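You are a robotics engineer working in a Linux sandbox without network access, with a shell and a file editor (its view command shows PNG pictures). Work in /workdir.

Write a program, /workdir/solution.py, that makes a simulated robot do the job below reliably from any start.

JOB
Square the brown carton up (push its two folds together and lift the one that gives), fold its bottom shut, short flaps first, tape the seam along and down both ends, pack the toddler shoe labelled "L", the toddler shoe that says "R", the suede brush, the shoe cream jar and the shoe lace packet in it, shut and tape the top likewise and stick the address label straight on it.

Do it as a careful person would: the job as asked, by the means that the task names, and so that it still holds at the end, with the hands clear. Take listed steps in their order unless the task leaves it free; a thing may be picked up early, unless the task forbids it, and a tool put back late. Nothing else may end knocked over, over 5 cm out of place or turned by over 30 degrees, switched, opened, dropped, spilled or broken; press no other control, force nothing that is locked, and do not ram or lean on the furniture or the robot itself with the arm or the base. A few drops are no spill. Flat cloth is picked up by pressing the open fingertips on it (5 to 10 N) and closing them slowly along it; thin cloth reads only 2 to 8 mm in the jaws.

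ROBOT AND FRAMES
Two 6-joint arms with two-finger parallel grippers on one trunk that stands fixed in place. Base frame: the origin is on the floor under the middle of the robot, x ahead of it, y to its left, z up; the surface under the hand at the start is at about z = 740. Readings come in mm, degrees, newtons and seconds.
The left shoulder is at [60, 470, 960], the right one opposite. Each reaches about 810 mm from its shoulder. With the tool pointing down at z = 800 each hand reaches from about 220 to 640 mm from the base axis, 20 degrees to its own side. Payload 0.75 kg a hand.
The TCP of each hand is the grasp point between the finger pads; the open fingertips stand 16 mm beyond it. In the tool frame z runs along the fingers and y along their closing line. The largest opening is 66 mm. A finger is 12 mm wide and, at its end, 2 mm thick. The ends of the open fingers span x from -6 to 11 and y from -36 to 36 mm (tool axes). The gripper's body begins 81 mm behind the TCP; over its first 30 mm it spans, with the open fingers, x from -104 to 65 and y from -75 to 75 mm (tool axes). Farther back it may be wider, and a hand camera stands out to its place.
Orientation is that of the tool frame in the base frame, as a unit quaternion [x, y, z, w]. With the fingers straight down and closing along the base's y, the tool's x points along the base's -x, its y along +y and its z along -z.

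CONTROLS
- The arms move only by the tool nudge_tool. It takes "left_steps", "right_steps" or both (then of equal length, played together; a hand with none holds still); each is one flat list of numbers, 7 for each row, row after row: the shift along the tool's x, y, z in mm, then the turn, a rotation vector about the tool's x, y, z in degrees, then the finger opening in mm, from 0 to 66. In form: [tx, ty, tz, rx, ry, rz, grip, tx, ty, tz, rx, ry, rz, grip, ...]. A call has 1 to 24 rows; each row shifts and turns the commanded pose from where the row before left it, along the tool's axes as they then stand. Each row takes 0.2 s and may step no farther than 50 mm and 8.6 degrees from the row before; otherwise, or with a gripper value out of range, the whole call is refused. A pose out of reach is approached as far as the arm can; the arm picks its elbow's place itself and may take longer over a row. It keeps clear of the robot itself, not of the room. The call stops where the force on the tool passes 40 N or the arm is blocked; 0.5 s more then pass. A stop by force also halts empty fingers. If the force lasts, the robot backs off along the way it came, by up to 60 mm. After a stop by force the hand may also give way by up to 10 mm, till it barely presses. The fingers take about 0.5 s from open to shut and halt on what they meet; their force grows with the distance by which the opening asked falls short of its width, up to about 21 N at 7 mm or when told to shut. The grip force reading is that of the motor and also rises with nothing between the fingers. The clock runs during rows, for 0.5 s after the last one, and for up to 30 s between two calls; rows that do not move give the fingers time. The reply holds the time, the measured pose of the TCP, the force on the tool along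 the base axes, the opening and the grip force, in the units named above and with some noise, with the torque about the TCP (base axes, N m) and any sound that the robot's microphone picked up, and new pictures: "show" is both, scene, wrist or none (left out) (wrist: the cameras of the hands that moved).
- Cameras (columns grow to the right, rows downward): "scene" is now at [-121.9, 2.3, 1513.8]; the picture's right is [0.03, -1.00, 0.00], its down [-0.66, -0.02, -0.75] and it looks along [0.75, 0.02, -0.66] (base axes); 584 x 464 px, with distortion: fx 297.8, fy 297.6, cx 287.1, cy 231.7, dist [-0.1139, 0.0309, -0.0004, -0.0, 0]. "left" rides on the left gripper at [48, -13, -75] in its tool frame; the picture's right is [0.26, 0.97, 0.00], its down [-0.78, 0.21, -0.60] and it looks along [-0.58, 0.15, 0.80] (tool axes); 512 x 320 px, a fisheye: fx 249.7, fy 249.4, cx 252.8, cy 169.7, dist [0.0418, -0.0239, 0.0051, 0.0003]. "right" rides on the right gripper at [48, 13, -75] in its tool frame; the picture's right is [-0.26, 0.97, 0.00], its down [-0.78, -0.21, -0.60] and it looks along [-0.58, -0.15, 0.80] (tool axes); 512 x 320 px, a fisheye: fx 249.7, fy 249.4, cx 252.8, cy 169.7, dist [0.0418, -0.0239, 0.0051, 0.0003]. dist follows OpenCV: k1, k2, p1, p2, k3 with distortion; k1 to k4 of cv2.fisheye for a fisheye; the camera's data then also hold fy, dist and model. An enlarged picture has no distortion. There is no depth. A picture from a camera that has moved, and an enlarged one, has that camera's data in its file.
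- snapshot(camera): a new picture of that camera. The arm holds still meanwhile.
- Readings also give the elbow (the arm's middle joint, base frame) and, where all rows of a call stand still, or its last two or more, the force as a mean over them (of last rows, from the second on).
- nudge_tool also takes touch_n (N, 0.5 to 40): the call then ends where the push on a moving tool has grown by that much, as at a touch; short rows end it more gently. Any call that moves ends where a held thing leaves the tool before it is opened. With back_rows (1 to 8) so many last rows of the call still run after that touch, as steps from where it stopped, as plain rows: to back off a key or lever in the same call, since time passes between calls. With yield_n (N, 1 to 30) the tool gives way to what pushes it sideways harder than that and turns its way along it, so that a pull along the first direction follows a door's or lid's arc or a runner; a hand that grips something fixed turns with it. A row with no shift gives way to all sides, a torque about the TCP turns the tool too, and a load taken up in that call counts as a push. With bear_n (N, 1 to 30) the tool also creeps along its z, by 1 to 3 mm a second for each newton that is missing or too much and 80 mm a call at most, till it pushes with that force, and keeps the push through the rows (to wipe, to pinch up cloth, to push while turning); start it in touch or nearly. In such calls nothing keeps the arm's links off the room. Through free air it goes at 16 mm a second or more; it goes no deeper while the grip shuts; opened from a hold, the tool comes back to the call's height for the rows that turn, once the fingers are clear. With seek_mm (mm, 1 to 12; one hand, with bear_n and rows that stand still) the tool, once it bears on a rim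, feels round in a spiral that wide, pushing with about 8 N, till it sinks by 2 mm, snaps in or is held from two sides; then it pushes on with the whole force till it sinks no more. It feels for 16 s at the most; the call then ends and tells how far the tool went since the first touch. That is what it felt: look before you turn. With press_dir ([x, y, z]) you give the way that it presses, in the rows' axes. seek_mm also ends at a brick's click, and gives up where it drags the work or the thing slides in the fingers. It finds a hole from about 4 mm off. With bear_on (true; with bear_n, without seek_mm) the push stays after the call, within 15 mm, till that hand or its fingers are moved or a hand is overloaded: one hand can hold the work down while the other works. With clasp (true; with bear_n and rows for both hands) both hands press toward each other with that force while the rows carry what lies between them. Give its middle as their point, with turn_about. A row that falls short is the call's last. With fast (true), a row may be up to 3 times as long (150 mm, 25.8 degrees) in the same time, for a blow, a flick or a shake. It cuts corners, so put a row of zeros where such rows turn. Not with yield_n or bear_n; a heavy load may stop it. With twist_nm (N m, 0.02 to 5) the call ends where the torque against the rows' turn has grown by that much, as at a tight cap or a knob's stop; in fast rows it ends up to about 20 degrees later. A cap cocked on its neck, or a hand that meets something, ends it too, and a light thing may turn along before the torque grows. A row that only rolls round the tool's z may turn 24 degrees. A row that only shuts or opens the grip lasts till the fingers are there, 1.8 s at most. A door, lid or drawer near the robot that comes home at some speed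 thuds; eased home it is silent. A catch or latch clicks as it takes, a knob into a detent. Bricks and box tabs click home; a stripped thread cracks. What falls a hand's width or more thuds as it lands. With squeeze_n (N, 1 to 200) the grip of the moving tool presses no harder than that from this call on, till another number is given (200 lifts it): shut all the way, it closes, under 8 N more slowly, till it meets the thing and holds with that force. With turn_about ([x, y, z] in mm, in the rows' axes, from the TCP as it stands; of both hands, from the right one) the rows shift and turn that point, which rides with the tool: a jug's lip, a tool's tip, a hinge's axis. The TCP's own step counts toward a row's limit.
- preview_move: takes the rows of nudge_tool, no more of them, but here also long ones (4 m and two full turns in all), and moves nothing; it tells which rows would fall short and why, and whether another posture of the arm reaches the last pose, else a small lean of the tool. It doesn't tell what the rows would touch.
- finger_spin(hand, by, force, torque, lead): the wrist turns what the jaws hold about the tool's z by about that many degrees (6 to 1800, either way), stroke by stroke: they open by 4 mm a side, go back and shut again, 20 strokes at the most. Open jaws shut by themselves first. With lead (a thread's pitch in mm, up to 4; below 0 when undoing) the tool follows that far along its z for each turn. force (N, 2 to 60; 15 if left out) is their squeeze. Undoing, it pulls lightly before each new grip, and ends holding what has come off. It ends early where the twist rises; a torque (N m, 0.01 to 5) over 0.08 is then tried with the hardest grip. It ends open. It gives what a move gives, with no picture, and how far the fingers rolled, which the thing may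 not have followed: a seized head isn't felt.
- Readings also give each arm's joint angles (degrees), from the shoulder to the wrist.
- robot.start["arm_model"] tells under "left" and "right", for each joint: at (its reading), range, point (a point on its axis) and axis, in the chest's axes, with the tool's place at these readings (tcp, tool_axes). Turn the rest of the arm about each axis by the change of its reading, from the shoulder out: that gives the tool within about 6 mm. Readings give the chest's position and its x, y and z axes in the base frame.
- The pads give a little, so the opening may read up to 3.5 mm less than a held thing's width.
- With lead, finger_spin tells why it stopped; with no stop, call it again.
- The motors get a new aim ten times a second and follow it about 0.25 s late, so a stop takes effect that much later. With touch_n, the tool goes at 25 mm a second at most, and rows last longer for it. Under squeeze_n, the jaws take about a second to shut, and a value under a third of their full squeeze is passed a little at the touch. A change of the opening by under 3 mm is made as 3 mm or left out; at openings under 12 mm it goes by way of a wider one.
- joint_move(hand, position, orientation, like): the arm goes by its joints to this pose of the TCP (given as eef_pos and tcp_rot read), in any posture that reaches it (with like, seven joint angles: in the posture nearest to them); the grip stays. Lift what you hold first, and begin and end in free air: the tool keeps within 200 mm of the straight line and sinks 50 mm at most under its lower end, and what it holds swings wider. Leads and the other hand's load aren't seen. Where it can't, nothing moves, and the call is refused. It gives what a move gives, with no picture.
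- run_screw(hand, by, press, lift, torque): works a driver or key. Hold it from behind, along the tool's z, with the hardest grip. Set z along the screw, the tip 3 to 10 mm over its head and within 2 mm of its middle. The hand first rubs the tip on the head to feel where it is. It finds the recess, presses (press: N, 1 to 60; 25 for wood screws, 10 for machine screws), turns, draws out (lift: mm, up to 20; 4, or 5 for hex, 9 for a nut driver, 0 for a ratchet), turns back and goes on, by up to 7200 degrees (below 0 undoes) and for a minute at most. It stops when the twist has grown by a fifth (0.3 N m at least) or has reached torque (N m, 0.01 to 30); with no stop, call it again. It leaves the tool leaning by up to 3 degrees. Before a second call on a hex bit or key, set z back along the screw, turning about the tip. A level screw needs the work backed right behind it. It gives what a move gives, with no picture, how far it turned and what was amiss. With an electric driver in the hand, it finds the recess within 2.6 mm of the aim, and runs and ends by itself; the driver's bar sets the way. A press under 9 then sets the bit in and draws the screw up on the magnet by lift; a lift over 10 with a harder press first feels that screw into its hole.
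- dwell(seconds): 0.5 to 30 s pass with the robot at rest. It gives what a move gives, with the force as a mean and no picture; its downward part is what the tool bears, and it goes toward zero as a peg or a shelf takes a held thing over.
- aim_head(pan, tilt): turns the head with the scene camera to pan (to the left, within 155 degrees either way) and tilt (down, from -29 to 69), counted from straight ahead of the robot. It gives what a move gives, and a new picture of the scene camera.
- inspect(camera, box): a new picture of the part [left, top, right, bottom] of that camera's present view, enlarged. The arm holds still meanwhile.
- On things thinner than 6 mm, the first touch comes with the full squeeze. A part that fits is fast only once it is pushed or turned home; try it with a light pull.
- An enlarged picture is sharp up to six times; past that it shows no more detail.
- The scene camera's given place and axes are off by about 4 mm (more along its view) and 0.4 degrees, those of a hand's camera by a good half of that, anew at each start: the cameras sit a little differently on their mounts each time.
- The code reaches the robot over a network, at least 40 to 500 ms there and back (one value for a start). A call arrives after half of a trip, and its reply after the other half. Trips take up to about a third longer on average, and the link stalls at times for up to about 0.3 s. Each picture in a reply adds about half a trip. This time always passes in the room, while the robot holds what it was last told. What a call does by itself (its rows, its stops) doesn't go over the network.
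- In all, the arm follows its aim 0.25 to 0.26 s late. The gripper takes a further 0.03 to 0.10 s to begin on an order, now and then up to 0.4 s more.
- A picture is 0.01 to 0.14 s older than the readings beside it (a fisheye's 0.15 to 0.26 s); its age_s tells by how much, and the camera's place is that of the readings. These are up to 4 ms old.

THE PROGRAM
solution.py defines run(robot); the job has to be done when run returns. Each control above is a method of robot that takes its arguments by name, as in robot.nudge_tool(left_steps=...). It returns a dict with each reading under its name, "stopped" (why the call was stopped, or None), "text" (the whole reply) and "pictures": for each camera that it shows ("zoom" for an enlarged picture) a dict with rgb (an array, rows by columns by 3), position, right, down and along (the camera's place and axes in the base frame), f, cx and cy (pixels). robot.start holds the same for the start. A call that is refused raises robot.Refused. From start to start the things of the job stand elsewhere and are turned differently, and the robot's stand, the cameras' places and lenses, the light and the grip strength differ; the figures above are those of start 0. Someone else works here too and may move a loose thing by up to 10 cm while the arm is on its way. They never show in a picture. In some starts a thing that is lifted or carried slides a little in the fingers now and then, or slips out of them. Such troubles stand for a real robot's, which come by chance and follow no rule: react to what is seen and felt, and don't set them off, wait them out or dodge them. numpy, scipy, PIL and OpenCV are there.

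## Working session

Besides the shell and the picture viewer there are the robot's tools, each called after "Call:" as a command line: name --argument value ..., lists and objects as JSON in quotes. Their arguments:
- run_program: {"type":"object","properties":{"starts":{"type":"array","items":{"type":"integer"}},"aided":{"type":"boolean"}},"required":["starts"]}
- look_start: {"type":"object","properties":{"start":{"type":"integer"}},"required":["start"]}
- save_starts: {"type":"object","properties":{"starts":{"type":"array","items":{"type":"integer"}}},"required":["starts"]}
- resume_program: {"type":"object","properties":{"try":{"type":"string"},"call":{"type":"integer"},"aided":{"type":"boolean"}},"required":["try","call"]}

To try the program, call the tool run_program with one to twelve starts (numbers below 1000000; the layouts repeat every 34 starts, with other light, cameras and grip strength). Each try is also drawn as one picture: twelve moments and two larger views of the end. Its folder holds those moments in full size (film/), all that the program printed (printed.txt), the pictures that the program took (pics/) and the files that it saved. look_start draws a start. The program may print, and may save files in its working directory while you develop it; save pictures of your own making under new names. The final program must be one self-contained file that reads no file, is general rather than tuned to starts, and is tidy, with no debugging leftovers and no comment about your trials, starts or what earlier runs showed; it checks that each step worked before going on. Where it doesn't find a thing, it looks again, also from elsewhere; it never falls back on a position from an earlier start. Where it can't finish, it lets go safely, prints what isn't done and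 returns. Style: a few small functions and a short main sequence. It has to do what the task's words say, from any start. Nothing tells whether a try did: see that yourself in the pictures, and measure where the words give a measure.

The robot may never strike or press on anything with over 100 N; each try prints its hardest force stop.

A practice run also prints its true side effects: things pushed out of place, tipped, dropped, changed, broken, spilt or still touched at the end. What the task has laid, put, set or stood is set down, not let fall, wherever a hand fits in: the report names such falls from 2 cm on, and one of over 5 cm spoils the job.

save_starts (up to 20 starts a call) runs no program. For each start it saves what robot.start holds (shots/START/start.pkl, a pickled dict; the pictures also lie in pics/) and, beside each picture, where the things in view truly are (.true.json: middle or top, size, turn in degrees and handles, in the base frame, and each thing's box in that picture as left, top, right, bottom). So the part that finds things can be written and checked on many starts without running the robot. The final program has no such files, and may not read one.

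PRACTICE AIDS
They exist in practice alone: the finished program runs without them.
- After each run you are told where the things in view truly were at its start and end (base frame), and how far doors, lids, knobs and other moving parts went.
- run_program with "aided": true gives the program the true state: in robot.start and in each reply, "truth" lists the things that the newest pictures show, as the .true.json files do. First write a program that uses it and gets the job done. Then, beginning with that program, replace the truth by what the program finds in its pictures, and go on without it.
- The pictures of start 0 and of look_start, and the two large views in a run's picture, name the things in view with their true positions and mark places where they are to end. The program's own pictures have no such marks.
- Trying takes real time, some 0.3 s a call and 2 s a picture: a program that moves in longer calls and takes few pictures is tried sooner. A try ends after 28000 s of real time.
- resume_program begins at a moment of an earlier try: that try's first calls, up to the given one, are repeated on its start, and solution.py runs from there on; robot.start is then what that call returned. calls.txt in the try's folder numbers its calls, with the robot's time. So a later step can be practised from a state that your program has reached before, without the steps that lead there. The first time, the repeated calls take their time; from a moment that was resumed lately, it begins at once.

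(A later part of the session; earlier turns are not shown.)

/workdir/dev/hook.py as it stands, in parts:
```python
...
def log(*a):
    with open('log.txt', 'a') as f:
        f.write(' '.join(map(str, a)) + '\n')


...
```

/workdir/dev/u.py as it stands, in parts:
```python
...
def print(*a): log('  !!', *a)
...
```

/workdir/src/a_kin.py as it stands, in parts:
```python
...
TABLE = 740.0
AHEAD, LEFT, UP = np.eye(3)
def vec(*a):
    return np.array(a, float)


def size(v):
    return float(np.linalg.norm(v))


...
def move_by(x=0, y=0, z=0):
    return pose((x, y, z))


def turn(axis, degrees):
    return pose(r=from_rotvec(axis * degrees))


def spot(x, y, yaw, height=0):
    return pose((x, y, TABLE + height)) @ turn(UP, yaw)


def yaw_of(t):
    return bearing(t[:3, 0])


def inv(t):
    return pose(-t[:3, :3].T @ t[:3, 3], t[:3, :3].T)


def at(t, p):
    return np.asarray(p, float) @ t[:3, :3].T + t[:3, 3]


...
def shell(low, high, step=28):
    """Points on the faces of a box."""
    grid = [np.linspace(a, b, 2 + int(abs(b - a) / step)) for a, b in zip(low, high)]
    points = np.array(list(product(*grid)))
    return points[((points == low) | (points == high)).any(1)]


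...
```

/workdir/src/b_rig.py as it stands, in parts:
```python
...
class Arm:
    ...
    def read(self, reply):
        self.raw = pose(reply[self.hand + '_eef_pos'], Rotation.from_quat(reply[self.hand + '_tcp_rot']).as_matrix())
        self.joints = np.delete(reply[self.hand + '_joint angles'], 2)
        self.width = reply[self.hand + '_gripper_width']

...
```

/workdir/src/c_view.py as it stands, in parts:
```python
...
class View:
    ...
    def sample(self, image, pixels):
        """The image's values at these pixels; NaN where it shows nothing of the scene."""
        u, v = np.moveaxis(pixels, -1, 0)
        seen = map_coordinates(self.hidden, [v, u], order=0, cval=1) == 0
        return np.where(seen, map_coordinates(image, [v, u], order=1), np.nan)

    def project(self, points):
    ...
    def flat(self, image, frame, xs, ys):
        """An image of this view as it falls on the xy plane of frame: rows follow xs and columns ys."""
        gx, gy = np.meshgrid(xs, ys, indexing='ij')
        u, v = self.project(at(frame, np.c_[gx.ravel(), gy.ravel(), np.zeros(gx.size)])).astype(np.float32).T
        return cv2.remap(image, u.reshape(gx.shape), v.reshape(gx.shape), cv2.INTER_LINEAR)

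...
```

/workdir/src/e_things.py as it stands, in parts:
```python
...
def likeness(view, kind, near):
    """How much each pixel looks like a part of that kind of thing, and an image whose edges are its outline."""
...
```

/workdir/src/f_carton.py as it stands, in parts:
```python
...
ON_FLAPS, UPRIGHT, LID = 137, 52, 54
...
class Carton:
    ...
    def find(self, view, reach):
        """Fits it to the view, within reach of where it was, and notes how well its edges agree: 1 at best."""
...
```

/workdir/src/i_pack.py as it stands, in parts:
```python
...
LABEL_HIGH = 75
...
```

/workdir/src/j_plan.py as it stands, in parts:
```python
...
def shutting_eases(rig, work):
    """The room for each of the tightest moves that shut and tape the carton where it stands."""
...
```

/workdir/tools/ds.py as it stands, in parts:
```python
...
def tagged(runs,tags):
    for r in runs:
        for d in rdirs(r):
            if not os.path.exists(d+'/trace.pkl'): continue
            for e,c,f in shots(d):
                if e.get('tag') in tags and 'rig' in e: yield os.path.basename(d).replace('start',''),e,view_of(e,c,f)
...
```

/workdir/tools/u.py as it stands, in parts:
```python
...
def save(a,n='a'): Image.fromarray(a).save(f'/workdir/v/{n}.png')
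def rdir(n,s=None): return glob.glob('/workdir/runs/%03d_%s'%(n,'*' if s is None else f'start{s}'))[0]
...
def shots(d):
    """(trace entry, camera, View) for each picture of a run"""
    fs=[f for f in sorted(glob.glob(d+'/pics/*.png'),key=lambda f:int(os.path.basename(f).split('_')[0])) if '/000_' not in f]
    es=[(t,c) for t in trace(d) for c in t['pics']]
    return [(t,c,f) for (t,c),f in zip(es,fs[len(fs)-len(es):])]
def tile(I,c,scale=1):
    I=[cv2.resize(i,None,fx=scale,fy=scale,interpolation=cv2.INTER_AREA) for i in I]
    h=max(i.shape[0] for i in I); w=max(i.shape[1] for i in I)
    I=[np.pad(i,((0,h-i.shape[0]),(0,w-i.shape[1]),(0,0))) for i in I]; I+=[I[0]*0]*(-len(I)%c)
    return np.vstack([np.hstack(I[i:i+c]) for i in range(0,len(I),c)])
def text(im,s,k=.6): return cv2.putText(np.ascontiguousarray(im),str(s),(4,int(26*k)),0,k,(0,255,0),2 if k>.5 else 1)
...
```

View /workdir/v/a.png

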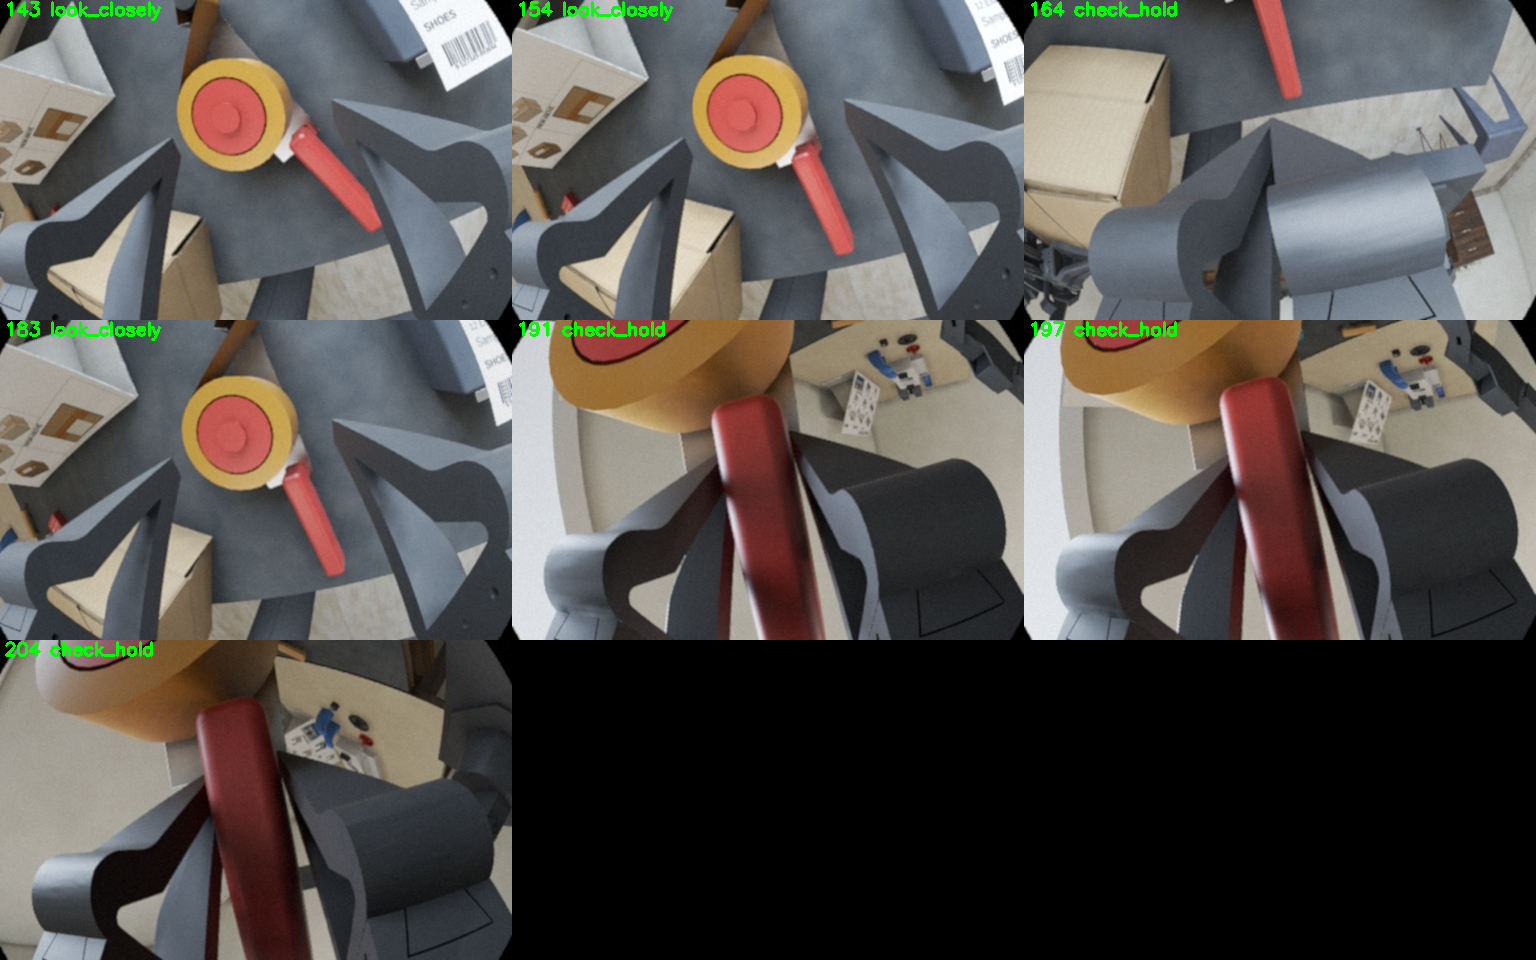

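```bash
cd /workdir; python3 - <<'E'
exec(open('/workdir/tools/u.py').read())
I=[]
for r,s,tags,k in ((82,'12',('stick_label',),3),(82,'17',('tape_on',),2),(82,'6',('look_closely',),99)):
    L=[(e,c,f) for e,c,f in shots(rdir(r,s)) if e.get('tag') in tags]
    for e,c,f in (L[:k] if k<99 else L[-1:]):
        im=np.array(Image.open(f).convert('RGB')); I.append(text(im,f"{s} {e['n']} {e.get('tag')}"))
save(tile(I,2)); print(len(I))
E
```

```text
4
```

View /workdir/v/a.png

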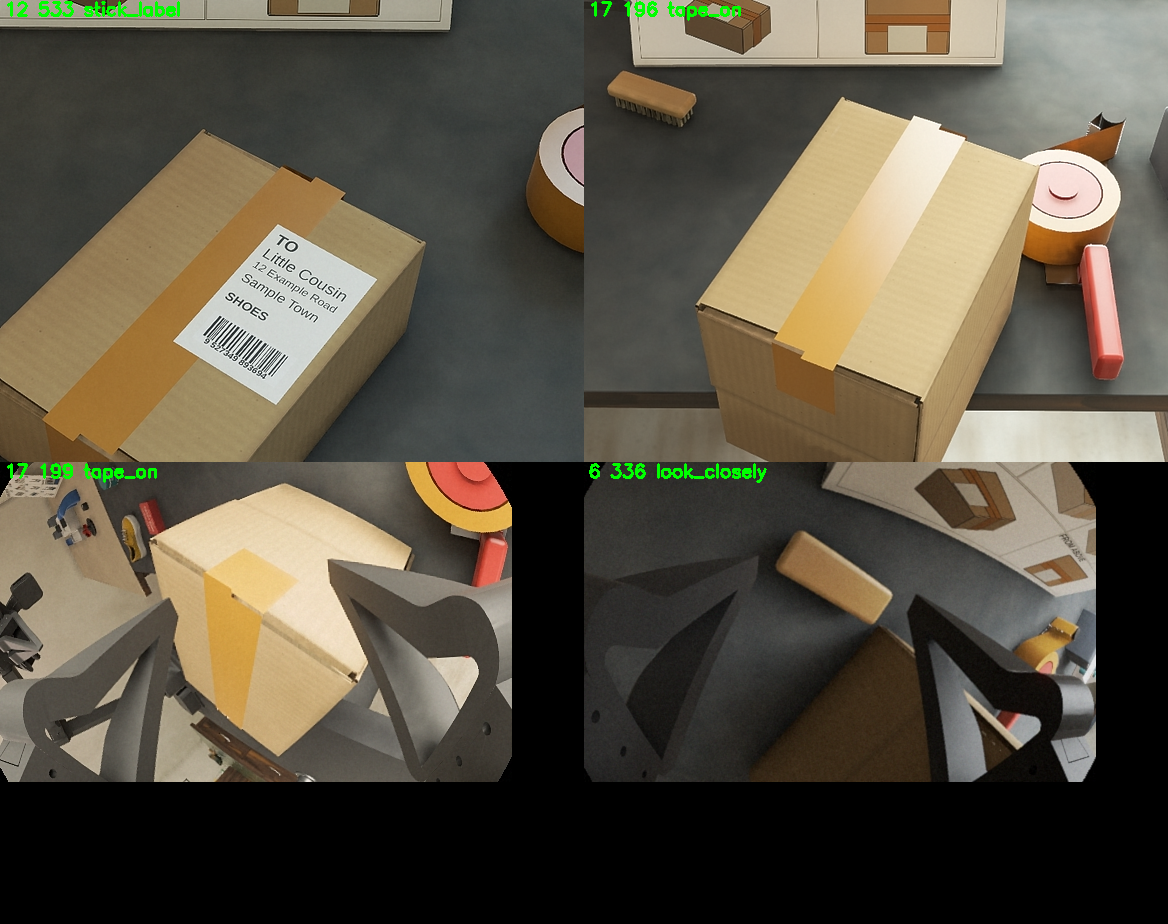

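```bash
cd /workdir; python3 tools/tv.py 82 6 278 292 | cut -c1-190; ls runs/082_start6 runs/082_start6/film
```

```text
278 joint se_thing/park/go/swing |l [297 490 1075] off [-1 0 2] F [6 -2 3] q3 115 q5 85 |r [297 -490 1075] off [0 0 -2] F [-1 0 0] q3 115 q5 83   
279 inspe /look_round/dev_f/zoom [347, -93, 792] y154 t90  
280 joint aw_in/look_at/go/swing |l [570 110 865] off [0 0 -1] F [-12 9 0] q3 50 q5 61   
281 nudge ook_closely/dev_f/snap Fb=90 Kb=90 Kt=1 Lb=90 Lw=88 [347, -93, 792] y154 t90 [729, -110, 873] y-90 t0  
282 joint dev_g/draw_in/go/swing |l [637 99 1032] off [-1 0 2] F [14 -8 2] q3 52 q5 37   
283 joint dev_g/draw_in/go/swing |l [631 85 888] off [0 1 -1] F [2 -2 3] q3 56 q5 32   
284 joint dev_g/draw_in/go/swing |l [603 5 1000] off [1 1 0] F [6 -4 -7] q3 65 q5 0   
285 joint dev_g/draw_in/go/swing |l [621 17 991] off [0 0 -2] F [-7 2 4] q3 63 q5 2   
286 joint dev_g/draw_in/go/swing |l [558 -32 1169] off [-1 1 5] F [0 -1 -2] q3 56 q5 8   
287 joint dev_g/draw_in/go/swing |l [517 102 1463] off [-2 1 3] F [4 -2 -1] q3 44 q5 -11   
288 joint dev_g/draw_in/go/swing |l [594 60 824] off [15 -9 72] F [5 -5 28] q3 68 q5 -13   
289 nudge se_thing/dev_g/draw_in |l [594 60 814] off [16 -10 83] F [-1 2 35] q3 69 q5 -13   
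290 nudge dev_g/draw_in/settle |l [594 60 814] off [15 -11 82] F [1 0 2] q3 69 q5 -13 |r [297 -490 1075] off [0 0 -2] F [0 1 0] q3 115 q5 83   stopped in row 2 (left hand): the force on the 
291 nudge attempt/withdraw |l [573 67 918] off [0 1 7] F [8 -6 -4] q3 82 q5 -13 |r [297 -490 1074] off [0 0 0] F [0 1 0] q3 115 q5 83   
292 nudge attempt/withdraw |l [573 67 998] off [0 1 19] F [1 0 -4] q3 76 q5 -18   
runs/082_start6:
calls.txt
film
film.png
log.txt
pics
printed.txt
solution.py
states.pkl
trace.pkl

runs/082_start6/film:
00_0s.png
01_25s.png
02_53s.png
03_80s.png
04_109s.png
05_138s.png
06_194s.png
07_245s.png
08_308s.png
09_387s.png
10_506s.png
11_609s.png
```

```bash
cd /workdir; python3 - <<'E'
exec(open('/workdir/tools/u.py').read())
im=Image.open('start0/pics/000_scene.png'); print(im.size)
import glob
print(glob.glob('start0/*'), glob.glob('runs/082_start12/*'))
E
cat tools/u.py; cat tools/w.py | head -30
```

```text
(584, 464)
['start0/pics'] ['runs/082_start12/log.txt', 'runs/082_start12/film', 'runs/082_start12/trace.pkl', 'runs/082_start12/calls.txt', 'runs/082_start12/solution.py', 'runs/082_start12/printed.txt', 'runs/082_start12/pics', 'runs/082_start12/film.png', 'runs/082_start12/states.pkl']
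"""helpers for the src/ generation"""
import sys,json,pickle,glob,os,time
from PIL import Image
exec(compile(''.join(open(p).read() for p in sorted(glob.glob('/workdir/src/*.py'))),'src','exec'))
np.set_printoptions(precision=1,suppress=True,linewidth=200)
def load(path):
    path=path.replace('.png','').replace('.json','')
    d=json.load(open(path+'.json')); d['rgb']=np.array(Image.open(path+'.png').convert('RGB'))
    return View(d)
def save(a,n='a'): Image.fromarray(a).save(f'/workdir/v/{n}.png')
def rdir(n,s=None): return glob.glob('/workdir/runs/%03d_%s'%(n,'*' if s is None else f'start{s}'))[0]
def rdirs(n): return sorted(glob.glob('/workdir/runs/%03d_*'%n),key=lambda d:int(d.split('start')[1]))
def trace(d): return pickle.load(open(d+'/trace.pkl','rb'))
def shots(d):
    """(trace entry, camera, View) for each picture of a run"""
    fs=[f for f in sorted(glob.glob(d+'/pics/*.png'),key=lambda f:int(os.path.basename(f).split('_')[0])) if '/000_' not in f]
    es=[(t,c) for t in trace(d) for c in t['pics']]
    return [(t,c,f) for (t,c),f in zip(es,fs[len(fs)-len(es):])]
def tile(I,c,scale=1):
    I=[cv2.resize(i,None,fx=scale,fy=scale,interpolation=cv2.INTER_AREA) for i in I]
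    h=max(i.shape[0] for i in I); w=max(i.shape[1] for i in I)
    I=[np.pad(i,((0,h-i.shape[0]),(0,w-i.shape[1]),(0,0))) for i in I]; I+=[I[0]*0]*(-len(I)%c)
    return np.vstack([np.hstack(I[i:i+c]) for i in range(0,len(I),c)])
def text(im,s,k=.6): return cv2.putText(np.ascontiguousarray(im),str(s),(4,int(26*k)),0,k,(0,255,0),2 if k>.5 else 1)
def things(s):
    out={}
    for c in ('scene','left','right'):
        for t in json.load(open(f'/workdir/shots/{s}/pics/000_{c}.true.json'))['things']:
            n=t['name']
            if n=='toddler shoe' and n in out and out[n]['centre']!=t['centre']: n='toddler shoe2'
            out.setdefault(n,t)
    return out
exec(open('/workdir/tools/u.py').read())
NAMES={'shoe':'toddler shoe','shoe2':'toddler shoe2','brush':'suede brush','jar':'shoe cream jar','packet':'shoe lace packet'}
def layout(s):
    T=things(s)
    for d in glob.glob(f'/workdir/runs/*_start{s}/truth.pkl'):
        for t in pickle.load(open(d,'rb'))+[t for e in trace(os.path.dirname(d))[:60] for t in e['r'].get('truth',[])]: T.setdefault(t['name'],t)
    P=lambda n,a=0: spot(*T[n]['centre'][:2],T[n]['yaw']+a)
    if 'brown carton' in T: F=P('brown carton',90)
    elif 'brown carton left wall' in T: F=spot(T['brown carton left wall']['centre'][0],T['brown carton left wall']['centre'][1]-35,0)
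    else: F=spot(*T['brown carton back wall']['centre'][:2],0)@move_by(y=170)
    G=P('red tape gun') if 'red tape gun' in T else spot(F[0,3]+14,F[1,3]-398,5)
    A=P('address label',90) if 'address label' in T else F@move_by(70,-550)
    return F,G,A,{k:P(n) for k,n in NAMES.items() if n in T}
def fake_rig(s):
    F,G,A,I=layout(s); rig=object.__new__(Rig)
    rig.blocks={k:[thing_box(k.strip('2'),p)] for k,p in I.items()}
    rig.blocks['gun']=gun_boxes(raised(G,29))
    rig.blocks['feeder']=[box(A,(-57,-45,0),(90,45,78))]
    rig.blocks['placard']=[box(spot(min(790,max(620,F[0,3]+300)),F[1,3]-85,0),(10,-215,0),(140,215,300))]
    return rig,F,G,A,I
if __name__=='__main__':
  for s in map(int,sys.argv[1:] or range(34)):
    rig,F,G,A,I=fake_rig(s); t0=time.time()
    W=choose_work_place(rig); t1=time.time(); F2=choose_flat_place(rig,F,W); f=lambda t:'(%d %d %d)'%(t[0,3],t[1,3],round(yaw_of(t)))
    print(s,f(F),'->',f(F2) if F2 is not F else '=',*[int(e) for e in lying_eases(rig,F2,W)],'| W',f(W),*[int(e) for e in standing_eases(rig,W)],'| %.0f %.0f s'%(t1-t0,time.time()-t1))
```

```bash
cd /workdir; ls v | head -50 | tr '\n' ' '; ls runs | head -12 | tr '\n' ' '; ls -S runs/001*/pics | head -20 | tr '\n' ' '
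```

```text
a.png b.png c.png cal1.pkl cal66.pkl cal69.pkl 002_start1 004_start7 005_start7 006_start7 007_start10 007_start12 007_start13 008_start12 009_start12 010_start12 011_start12 012_start12 ls: cannot access 'runs/001*/pics': No such file or directory
```

```bash
cd /workdir; cat > tools/lc.py <<'E'
exec(open('/workdir/tools/ds.py').read())
I=[]
for n,e,v in tagged([82],('stick_label',)):
    C=e['carton'][1]; work=C['place']@C['attitude']
    T=[t for t in e['r']['truth'] if 'label' in t['name']]; print(T)
    goal=work@move_by(-42,-35,LID)@turn(UP,-90); x,y,z=goal[:3,3]
    print(at(inv(work),T[0]['centre']))
    v.pose=spot(x,y,0,LABEL_HIGH)@inv(goal)@v.pose
    like,edges=likeness(v,'label',vec(x,y,TABLE))
    print([(round(s,2),(p[:2,3]-(x,y)).round(),round(yaw_of(p))) for s,p in find(v,'label',(x-60,x+60,y-60,y+60))])
    I+=[np.dstack([np.clip(like*170,0,255).astype(np.uint8)]*3)]
E
python3 tools/lc.py
```

```text
[{'name': 'address label', 'centre': [324.0, -46.0, 845.0], 'size': [76.0, 114.0, 0.0], 'yaw': -126.0, 'tilt': 0, 'foot_top_z': [844.0, 845.0]}, {'name': 'label feeder', 'centre': [537.0, -450.0, 777.0], 'size': [120.0, 118.0, 75.0], 'yaw': -90.0, 'tilt': 0, 'foot_top_z': [740.0, 815.0]}]
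[-57.8  47.8  53. ]
[(np.float64(0.19), array([-60., -20.]), -9), (np.float64(0.02), array([-16.,  66.]), -23), (np.float64(0.01), array([ 58., -54.]), -14), (np.float64(0.0), array([56., 53.]), -9)]
```

```bash
cd /workdir; cat > tools/lc.py <<'E'
exec(open('/workdir/tools/ds.py').read())
I=[]
for n,e,v in tagged([82],('stick_label',)):
    C=e['carton'][1]; work=C['place']@C['attitude']; print(work[:3,3],yaw_of(work),[t for t in e['r']['truth'] if t['name']=='brown carton'])
    lid=work@move_by(z=LID)
    I.append(v.flat(v.rgb,lid,np.arange(-110,110,.4),np.arange(-140,140,.4)))
    for s in (-35,-5,10):
        goal=work@move_by(-42,s,LID)@turn(UP,-90); x,y,z=goal[:3,3]; w=copy(v)
        w.pose=spot(x,y,0,LABEL_HIGH)@inv(goal)@v.pose
        like,edges=likeness(w,'label',vec(x,y,TABLE))
        print([(round(s,2),(p[:2,3]-(x,y)).round(),round(yaw_of(p))) for s,p in find(w,'label',(x-60,x+60,y-60,y+60))][:2])
    I+=[np.dstack([np.clip(like*170,0,255).astype(np.uint8)]*3)]
for e,c,f in shots(rdir(82,12)):
    if e.get('tag') in ('label held',) or e['n']==2: I.append(text(np.array(Image.open(f).convert('RGB')),e.get('tag')))
save(tile(I,2))
E
python3 tools/lc.py; python3 tools/tv.py 82 12 500 534 | cut -c1-170
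```

```text
[392.6 -15.7 792. ] 63.41645628901085 [{'name': 'brown carton', 'centre': [283.0, -72.0, 792.0], 'size': [240.0, 101.0, 4.0], 'yaw': 144.0, 'tilt': 90, 'foot_top_z': [742.0, 843.0]}]
[(np.float64(0.19), array([-60., -20.]), -9), (np.float64(0.02), array([-16.,  66.]), -23)]
[(np.float64(0.62), array([-53., -16.]), -9), (np.float64(0.06), array([ -5., -24.]), -9)]
[(np.float64(0.63), array([-38., -16.]), -9), (np.float64(0.05), array([ 27., -32.]), -17)]
500 joint ck_label/park/go/swing |l [297 490 1075] off [-2 -1 2] F [5 1 3] q3 117 q5 82 |r [521 -121 878] off [0 1 -1] F [-8 -4 1] q3 74 q5 -53   
501 joint label/look_at/go/swing |r [670 -327 1001] off [0 0 1] F [9 3 -4] q3 91 q5 -4   
502 joint label/look_at/go/swing |r [494 -482 925] off [0 0 1] F [9 1 -2] q3 108 q5 44   
503 nudge ook_closely/dev_f/snap [355, -95, 792] y153 t90  
504 inspe k_at_carton/dev_f/zoom [355, -95, 792] y153 t90  
505 joint el/take_label/go/swing |r [588 -613 941] off [0 0 -2] F [1 0 3] q3 112 q5 -21   
506 joint el/take_label/go/swing |r [434 -531 915] off [1 0 -1] F [3 -1 3] q3 116 q5 -87   
507 nudge stick_label/take_label |r [439 -523 824] off [1 1 -2] F [-4 3 3] q3 113 q5 -84   
508 nudge abel/take_label/settle   
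509 nudge abel/take_label/settle   
510 nudge stick_label/take_label |r [464 -480 817] off [0 -3 1] F [-1 0 4] q3 113 q5 -81   
511 nudge abel/take_label/settle   
512 nudge abel/take_label/settle   
513 nudge _label/take_label/jaws   
514 nudge stick_label/take_label |r [439 -480 823] off [1 1 4] F [5 -2 -7] q3 119 q5 -82   
515 nudge stick_label/take_label |r [344 -73 909] off [ 46 -154 9] F [-4 -3 4] q3 149 q5 -69   
516 nudge stick_label/take_label   
517 nudge _label/peek/dev_f/snap Ft=90 Kb=90 Kt=90 Lb=90 Lt=90 Lw=88 Rt=90 [355, -95, 792] y153 t90  
518 nudge label/lay_label/settle   
519 nudge label/lay_label/settle   
520 nudge /stick_label/lay_label |r [337 -69 855] off [1 -1 2] F [-2 -5 6] q3 127 q5 -68   
521 joint bel/lay_label/go/swing |l [413 -63 948] off [0 1 -1] F [-7 10 0] q3 58 q5 50   
522 nudge /stick_label/lay_label |l [413 -63 873] off [0 -1 -1] F [2 -2 3] q3 64 q5 40   
523 nudge /stick_label/lay_label |l [410 -58 845] off [2 -5 18] F [0 3 16] q3 66 q5 39   
524 nudge k_label/lay_label/jaws   
525 nudge /stick_label/lay_label |r [326 -101 860] off [0 1 3] F [1 5 -6] q3 135 q5 -72   
526 nudge /stick_label/lay_label |r [319 -116 947] off [-2 1 2] F [2 4 -5] q3 140 q5 -60   
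527 joint ay_label/park/go/swing |r [297 -490 1075] off [-1 1 3] F [1 2 -5] q3 114 q5 85   
528 nudge /stick_label/lay_label |l [335 -45 846] off [105 -23 14] F [-7 14 11] q3 56 q5 43   
529 nudge /stick_label/lay_label   
530 nudge /stick_label/lay_label |l [348 -30 978] off [0 -1 0] F [-1 0 -4] q3 79 q5 43   
531 joint ck_label/park/go/swing |l [297 490 1075] off [0 -1 2] F [6 0 2] q3 117 q5 82   
532 joint ck_label/park/go/swing   
533 inspe stick_label/dev_f/zoom [283, -72, 792] y144 t90  
534 joint withdraw/park/go/swing   
```

View /workdir/v/a.png

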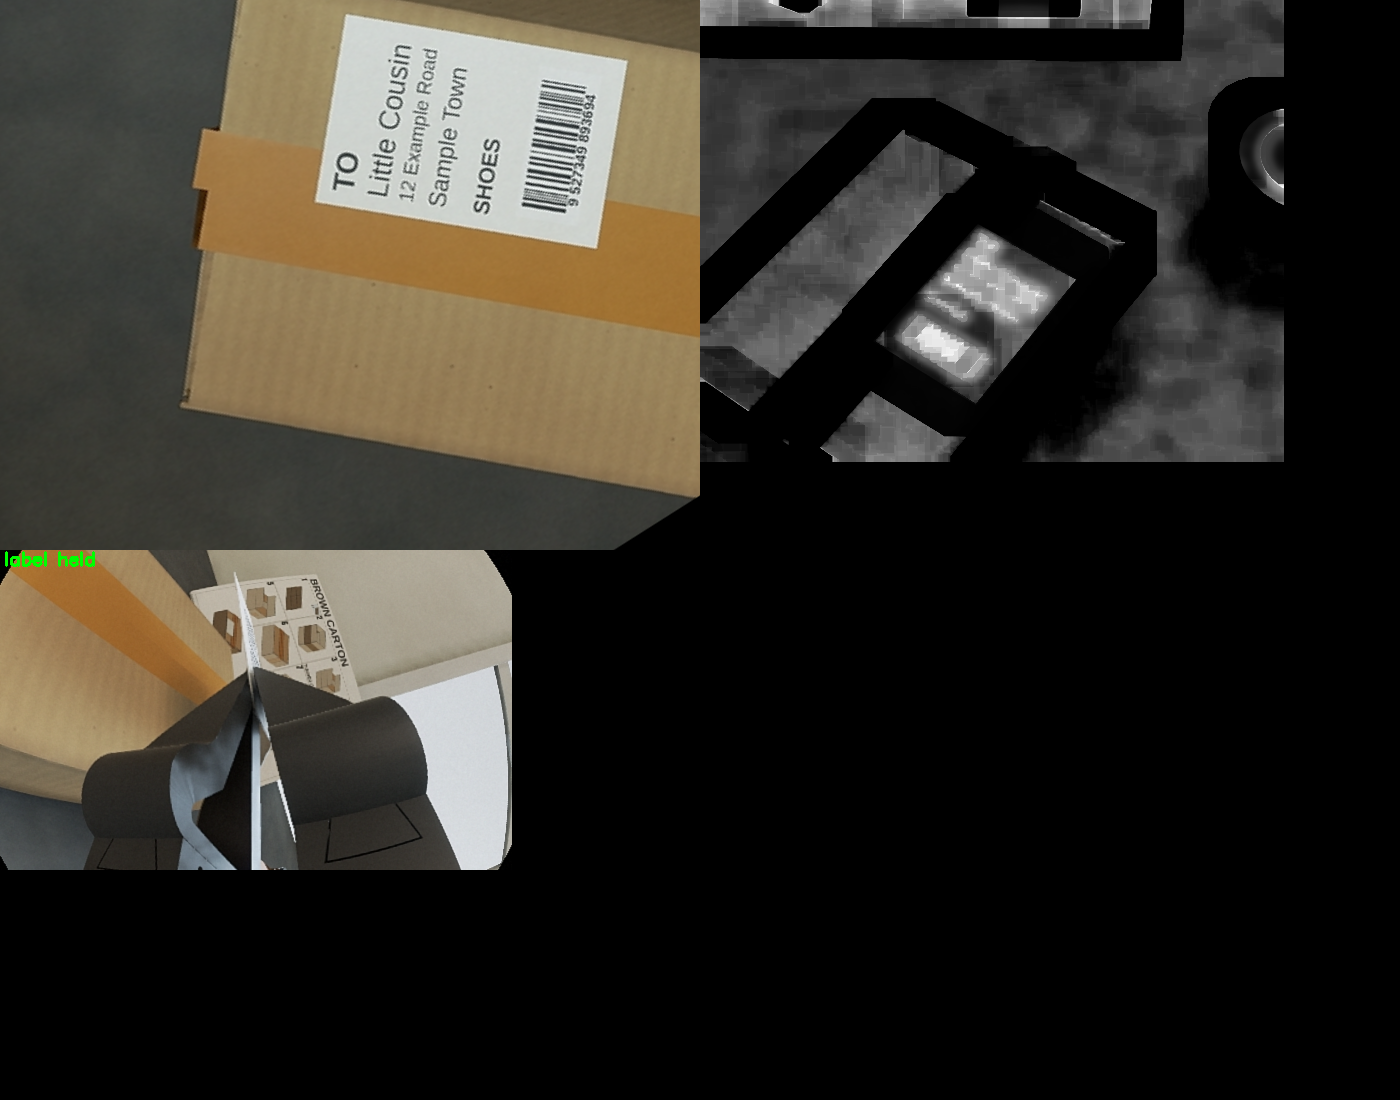

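```bash
cd /workdir; cat > tools/e1.py <<'E'
exec(open('/workdir/tools/ds.py').read())
rig=object.__new__(Rig); rig.blocks={}
for h in (ON_FLAPS,UPRIGHT):
  for w in ((375,-10,62),(364,-12,61),(373,-16,59),(363,-11,57),(371,17,57),(362,-20,64),(392,-16,63),(375,5,62),(375,-10,55),(375,-10,70)):
    print(h,w,[int(e) for e in shutting_eases(rig,spot(*w,h))])
def contrasts(view, face, stations):
    rgb=np.log(cv2.GaussianBlur(view.rgb,(0,0),0.8)+np.float32(10))
    patch=lambda s,t: np.median([view.sample(rgb[...,c],view.project(at(face,shell((t-6,s-3,0),(t+6,s+3,0),3)))) for c in range(3)],axis=1)
    return [min(size(patch(s,11*k)-patch(s,40*k)) for k in (-1,1)) for s in stations]
for n,e,v in tagged([82],('tape_on','confirm')):
    C=e['carton'][1]
    if e['carton'][0]!='Carton' or C['attitude'][2,2]<.5: continue
    lid=C['place']@C['attitude']@move_by(z=LID)
    near,far=(lid@turn(UP,a)@move_by(y=123.5)@turn(AHEAD,-90) for a in (0,180))
    if e['tag']=='confirm':
        if not (C['upper'][2]==48): continue
        if n=='082_17' and e['n']>200: continue
    c=contrasts(v,far,(12,30)) if v.fisheye else contrasts(v,near,(12,30))+contrasts(v,lid,range(108,-109,-18))
    print(n,e['n'],e['tag'],*np.nan_to_num(100*np.array(c),nan=-1).round().astype(int))
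E
python3 tools/e1.py
```

```text
137 (375, -10, 62) [17, 24, 23, 31, 39, 28, 38, 14]
137 (364, -12, 61) [6, 22, 26, 31, 39, 32, 36, 16]
137 (373, -16, 59) [14, 20, 26, 31, 37, 31, 35, 11]
137 (363, -11, 57) [5, 10, 27, 31, 38, 33, 32, 16]
137 (371, 17, 57) [13, -14, 27, 32, 39, 22, 31, 24]
137 (362, -20, 64) [5, 28, 25, 30, 40, 33, 39, 15]
137 (392, -16, 63) [33, 28, 15, 30, 36, 24, 37, 5]
137 (375, 5, 62) [17, 21, 20, 31, 40, 23, 37, 20]
137 (375, -10, 55) [16, 1, 28, 31, 36, 31, 31, 11]
137 (375, -10, 70) [20, 34, 2, 27, 41, 24, 35, 17]
52 (375, -10, 62) [18, 13, 10, 29, 27, 25, 30, 19]
52 (364, -12, 61) [6, 5, 10, 23, 28, 27, 32, 20]
52 (373, -16, 59) [15, 12, 11, 31, 26, 27, 31, 17]
52 (363, -11, 57) [5, 6, 13, 25, 27, 28, 29, 20]
52 (371, 17, 57) [13, -9, 15, 31, 28, 22, 28, 24]
52 (362, -20, 64) [5, 2, 9, 21, 28, 28, 31, 19]
52 (392, -16, 63) [35, 13, 10, 35, 26, 23, 28, 14]
52 (375, 5, 62) [18, 12, 11, 29, 29, 23, 29, 22]
52 (375, -10, 55) [16, 2, 14, 36, 25, 26, 28, 18]
52 (375, -10, 70) [22, 8, 12, 23, 30, 23, 26, 20]
082_0 141 confirm 1 1 16 27 66 -1 -1 -1 3 4 4 4 5 6 7
082_6 138 confirm 2 1 11 22 57 -1 -1 -1 6 6 7 5 8 7 7
082_6 189 tape_on 50 44 58 56 53 53 50 50 48 48 44 43 40 39 40
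082_6 192 tape_on 59 61
082_12 152 confirm 3 3 5 11 -1 -1 -1 -1 5 3 5 5 6 4 6
082_12 195 tape_on 54 50 51 46 46 42 41 41 39 35 33 29 31 25 22
082_12 198 tape_on 62 66
082_12 391 confirm 1 1 6 6 -1 -1 -1 -1 7 4 5 7 5 4 3
082_12 432 tape_on 63 60 53 50 47 45 44 43 40 40 37 37 31 27 24
082_12 435 tape_on 70 9
082_12 496 tape_on 65 61 53 51 46 46 46 43 40 39 39 37 33 27 24
082_12 499 tape_on 71 70
082_17 139 confirm 1 0 18 34 74 -1 -1 -1 6 4 3 3 4 5 4
082_17 196 tape_on 42 38 39 34 26 15 6 9 14 21 26 30 34 35 35
082_17 199 tape_on 29 36
082_17 260 tape_on 42 40 38 33 24 13 5 9 15 21 26 30 34 35 35
082_17 263 tape_on 28 37
082_17 323 tape_on 44 40 36 32 22 12 5 11 16 22 26 31 35 36 35
082_17 326 tape_on 28 37
082_17 386 tape_on 46 40 36 31 22 11 5 10 15 22 26 31 34 36 35
082_17 389 tape_on 32 38
```

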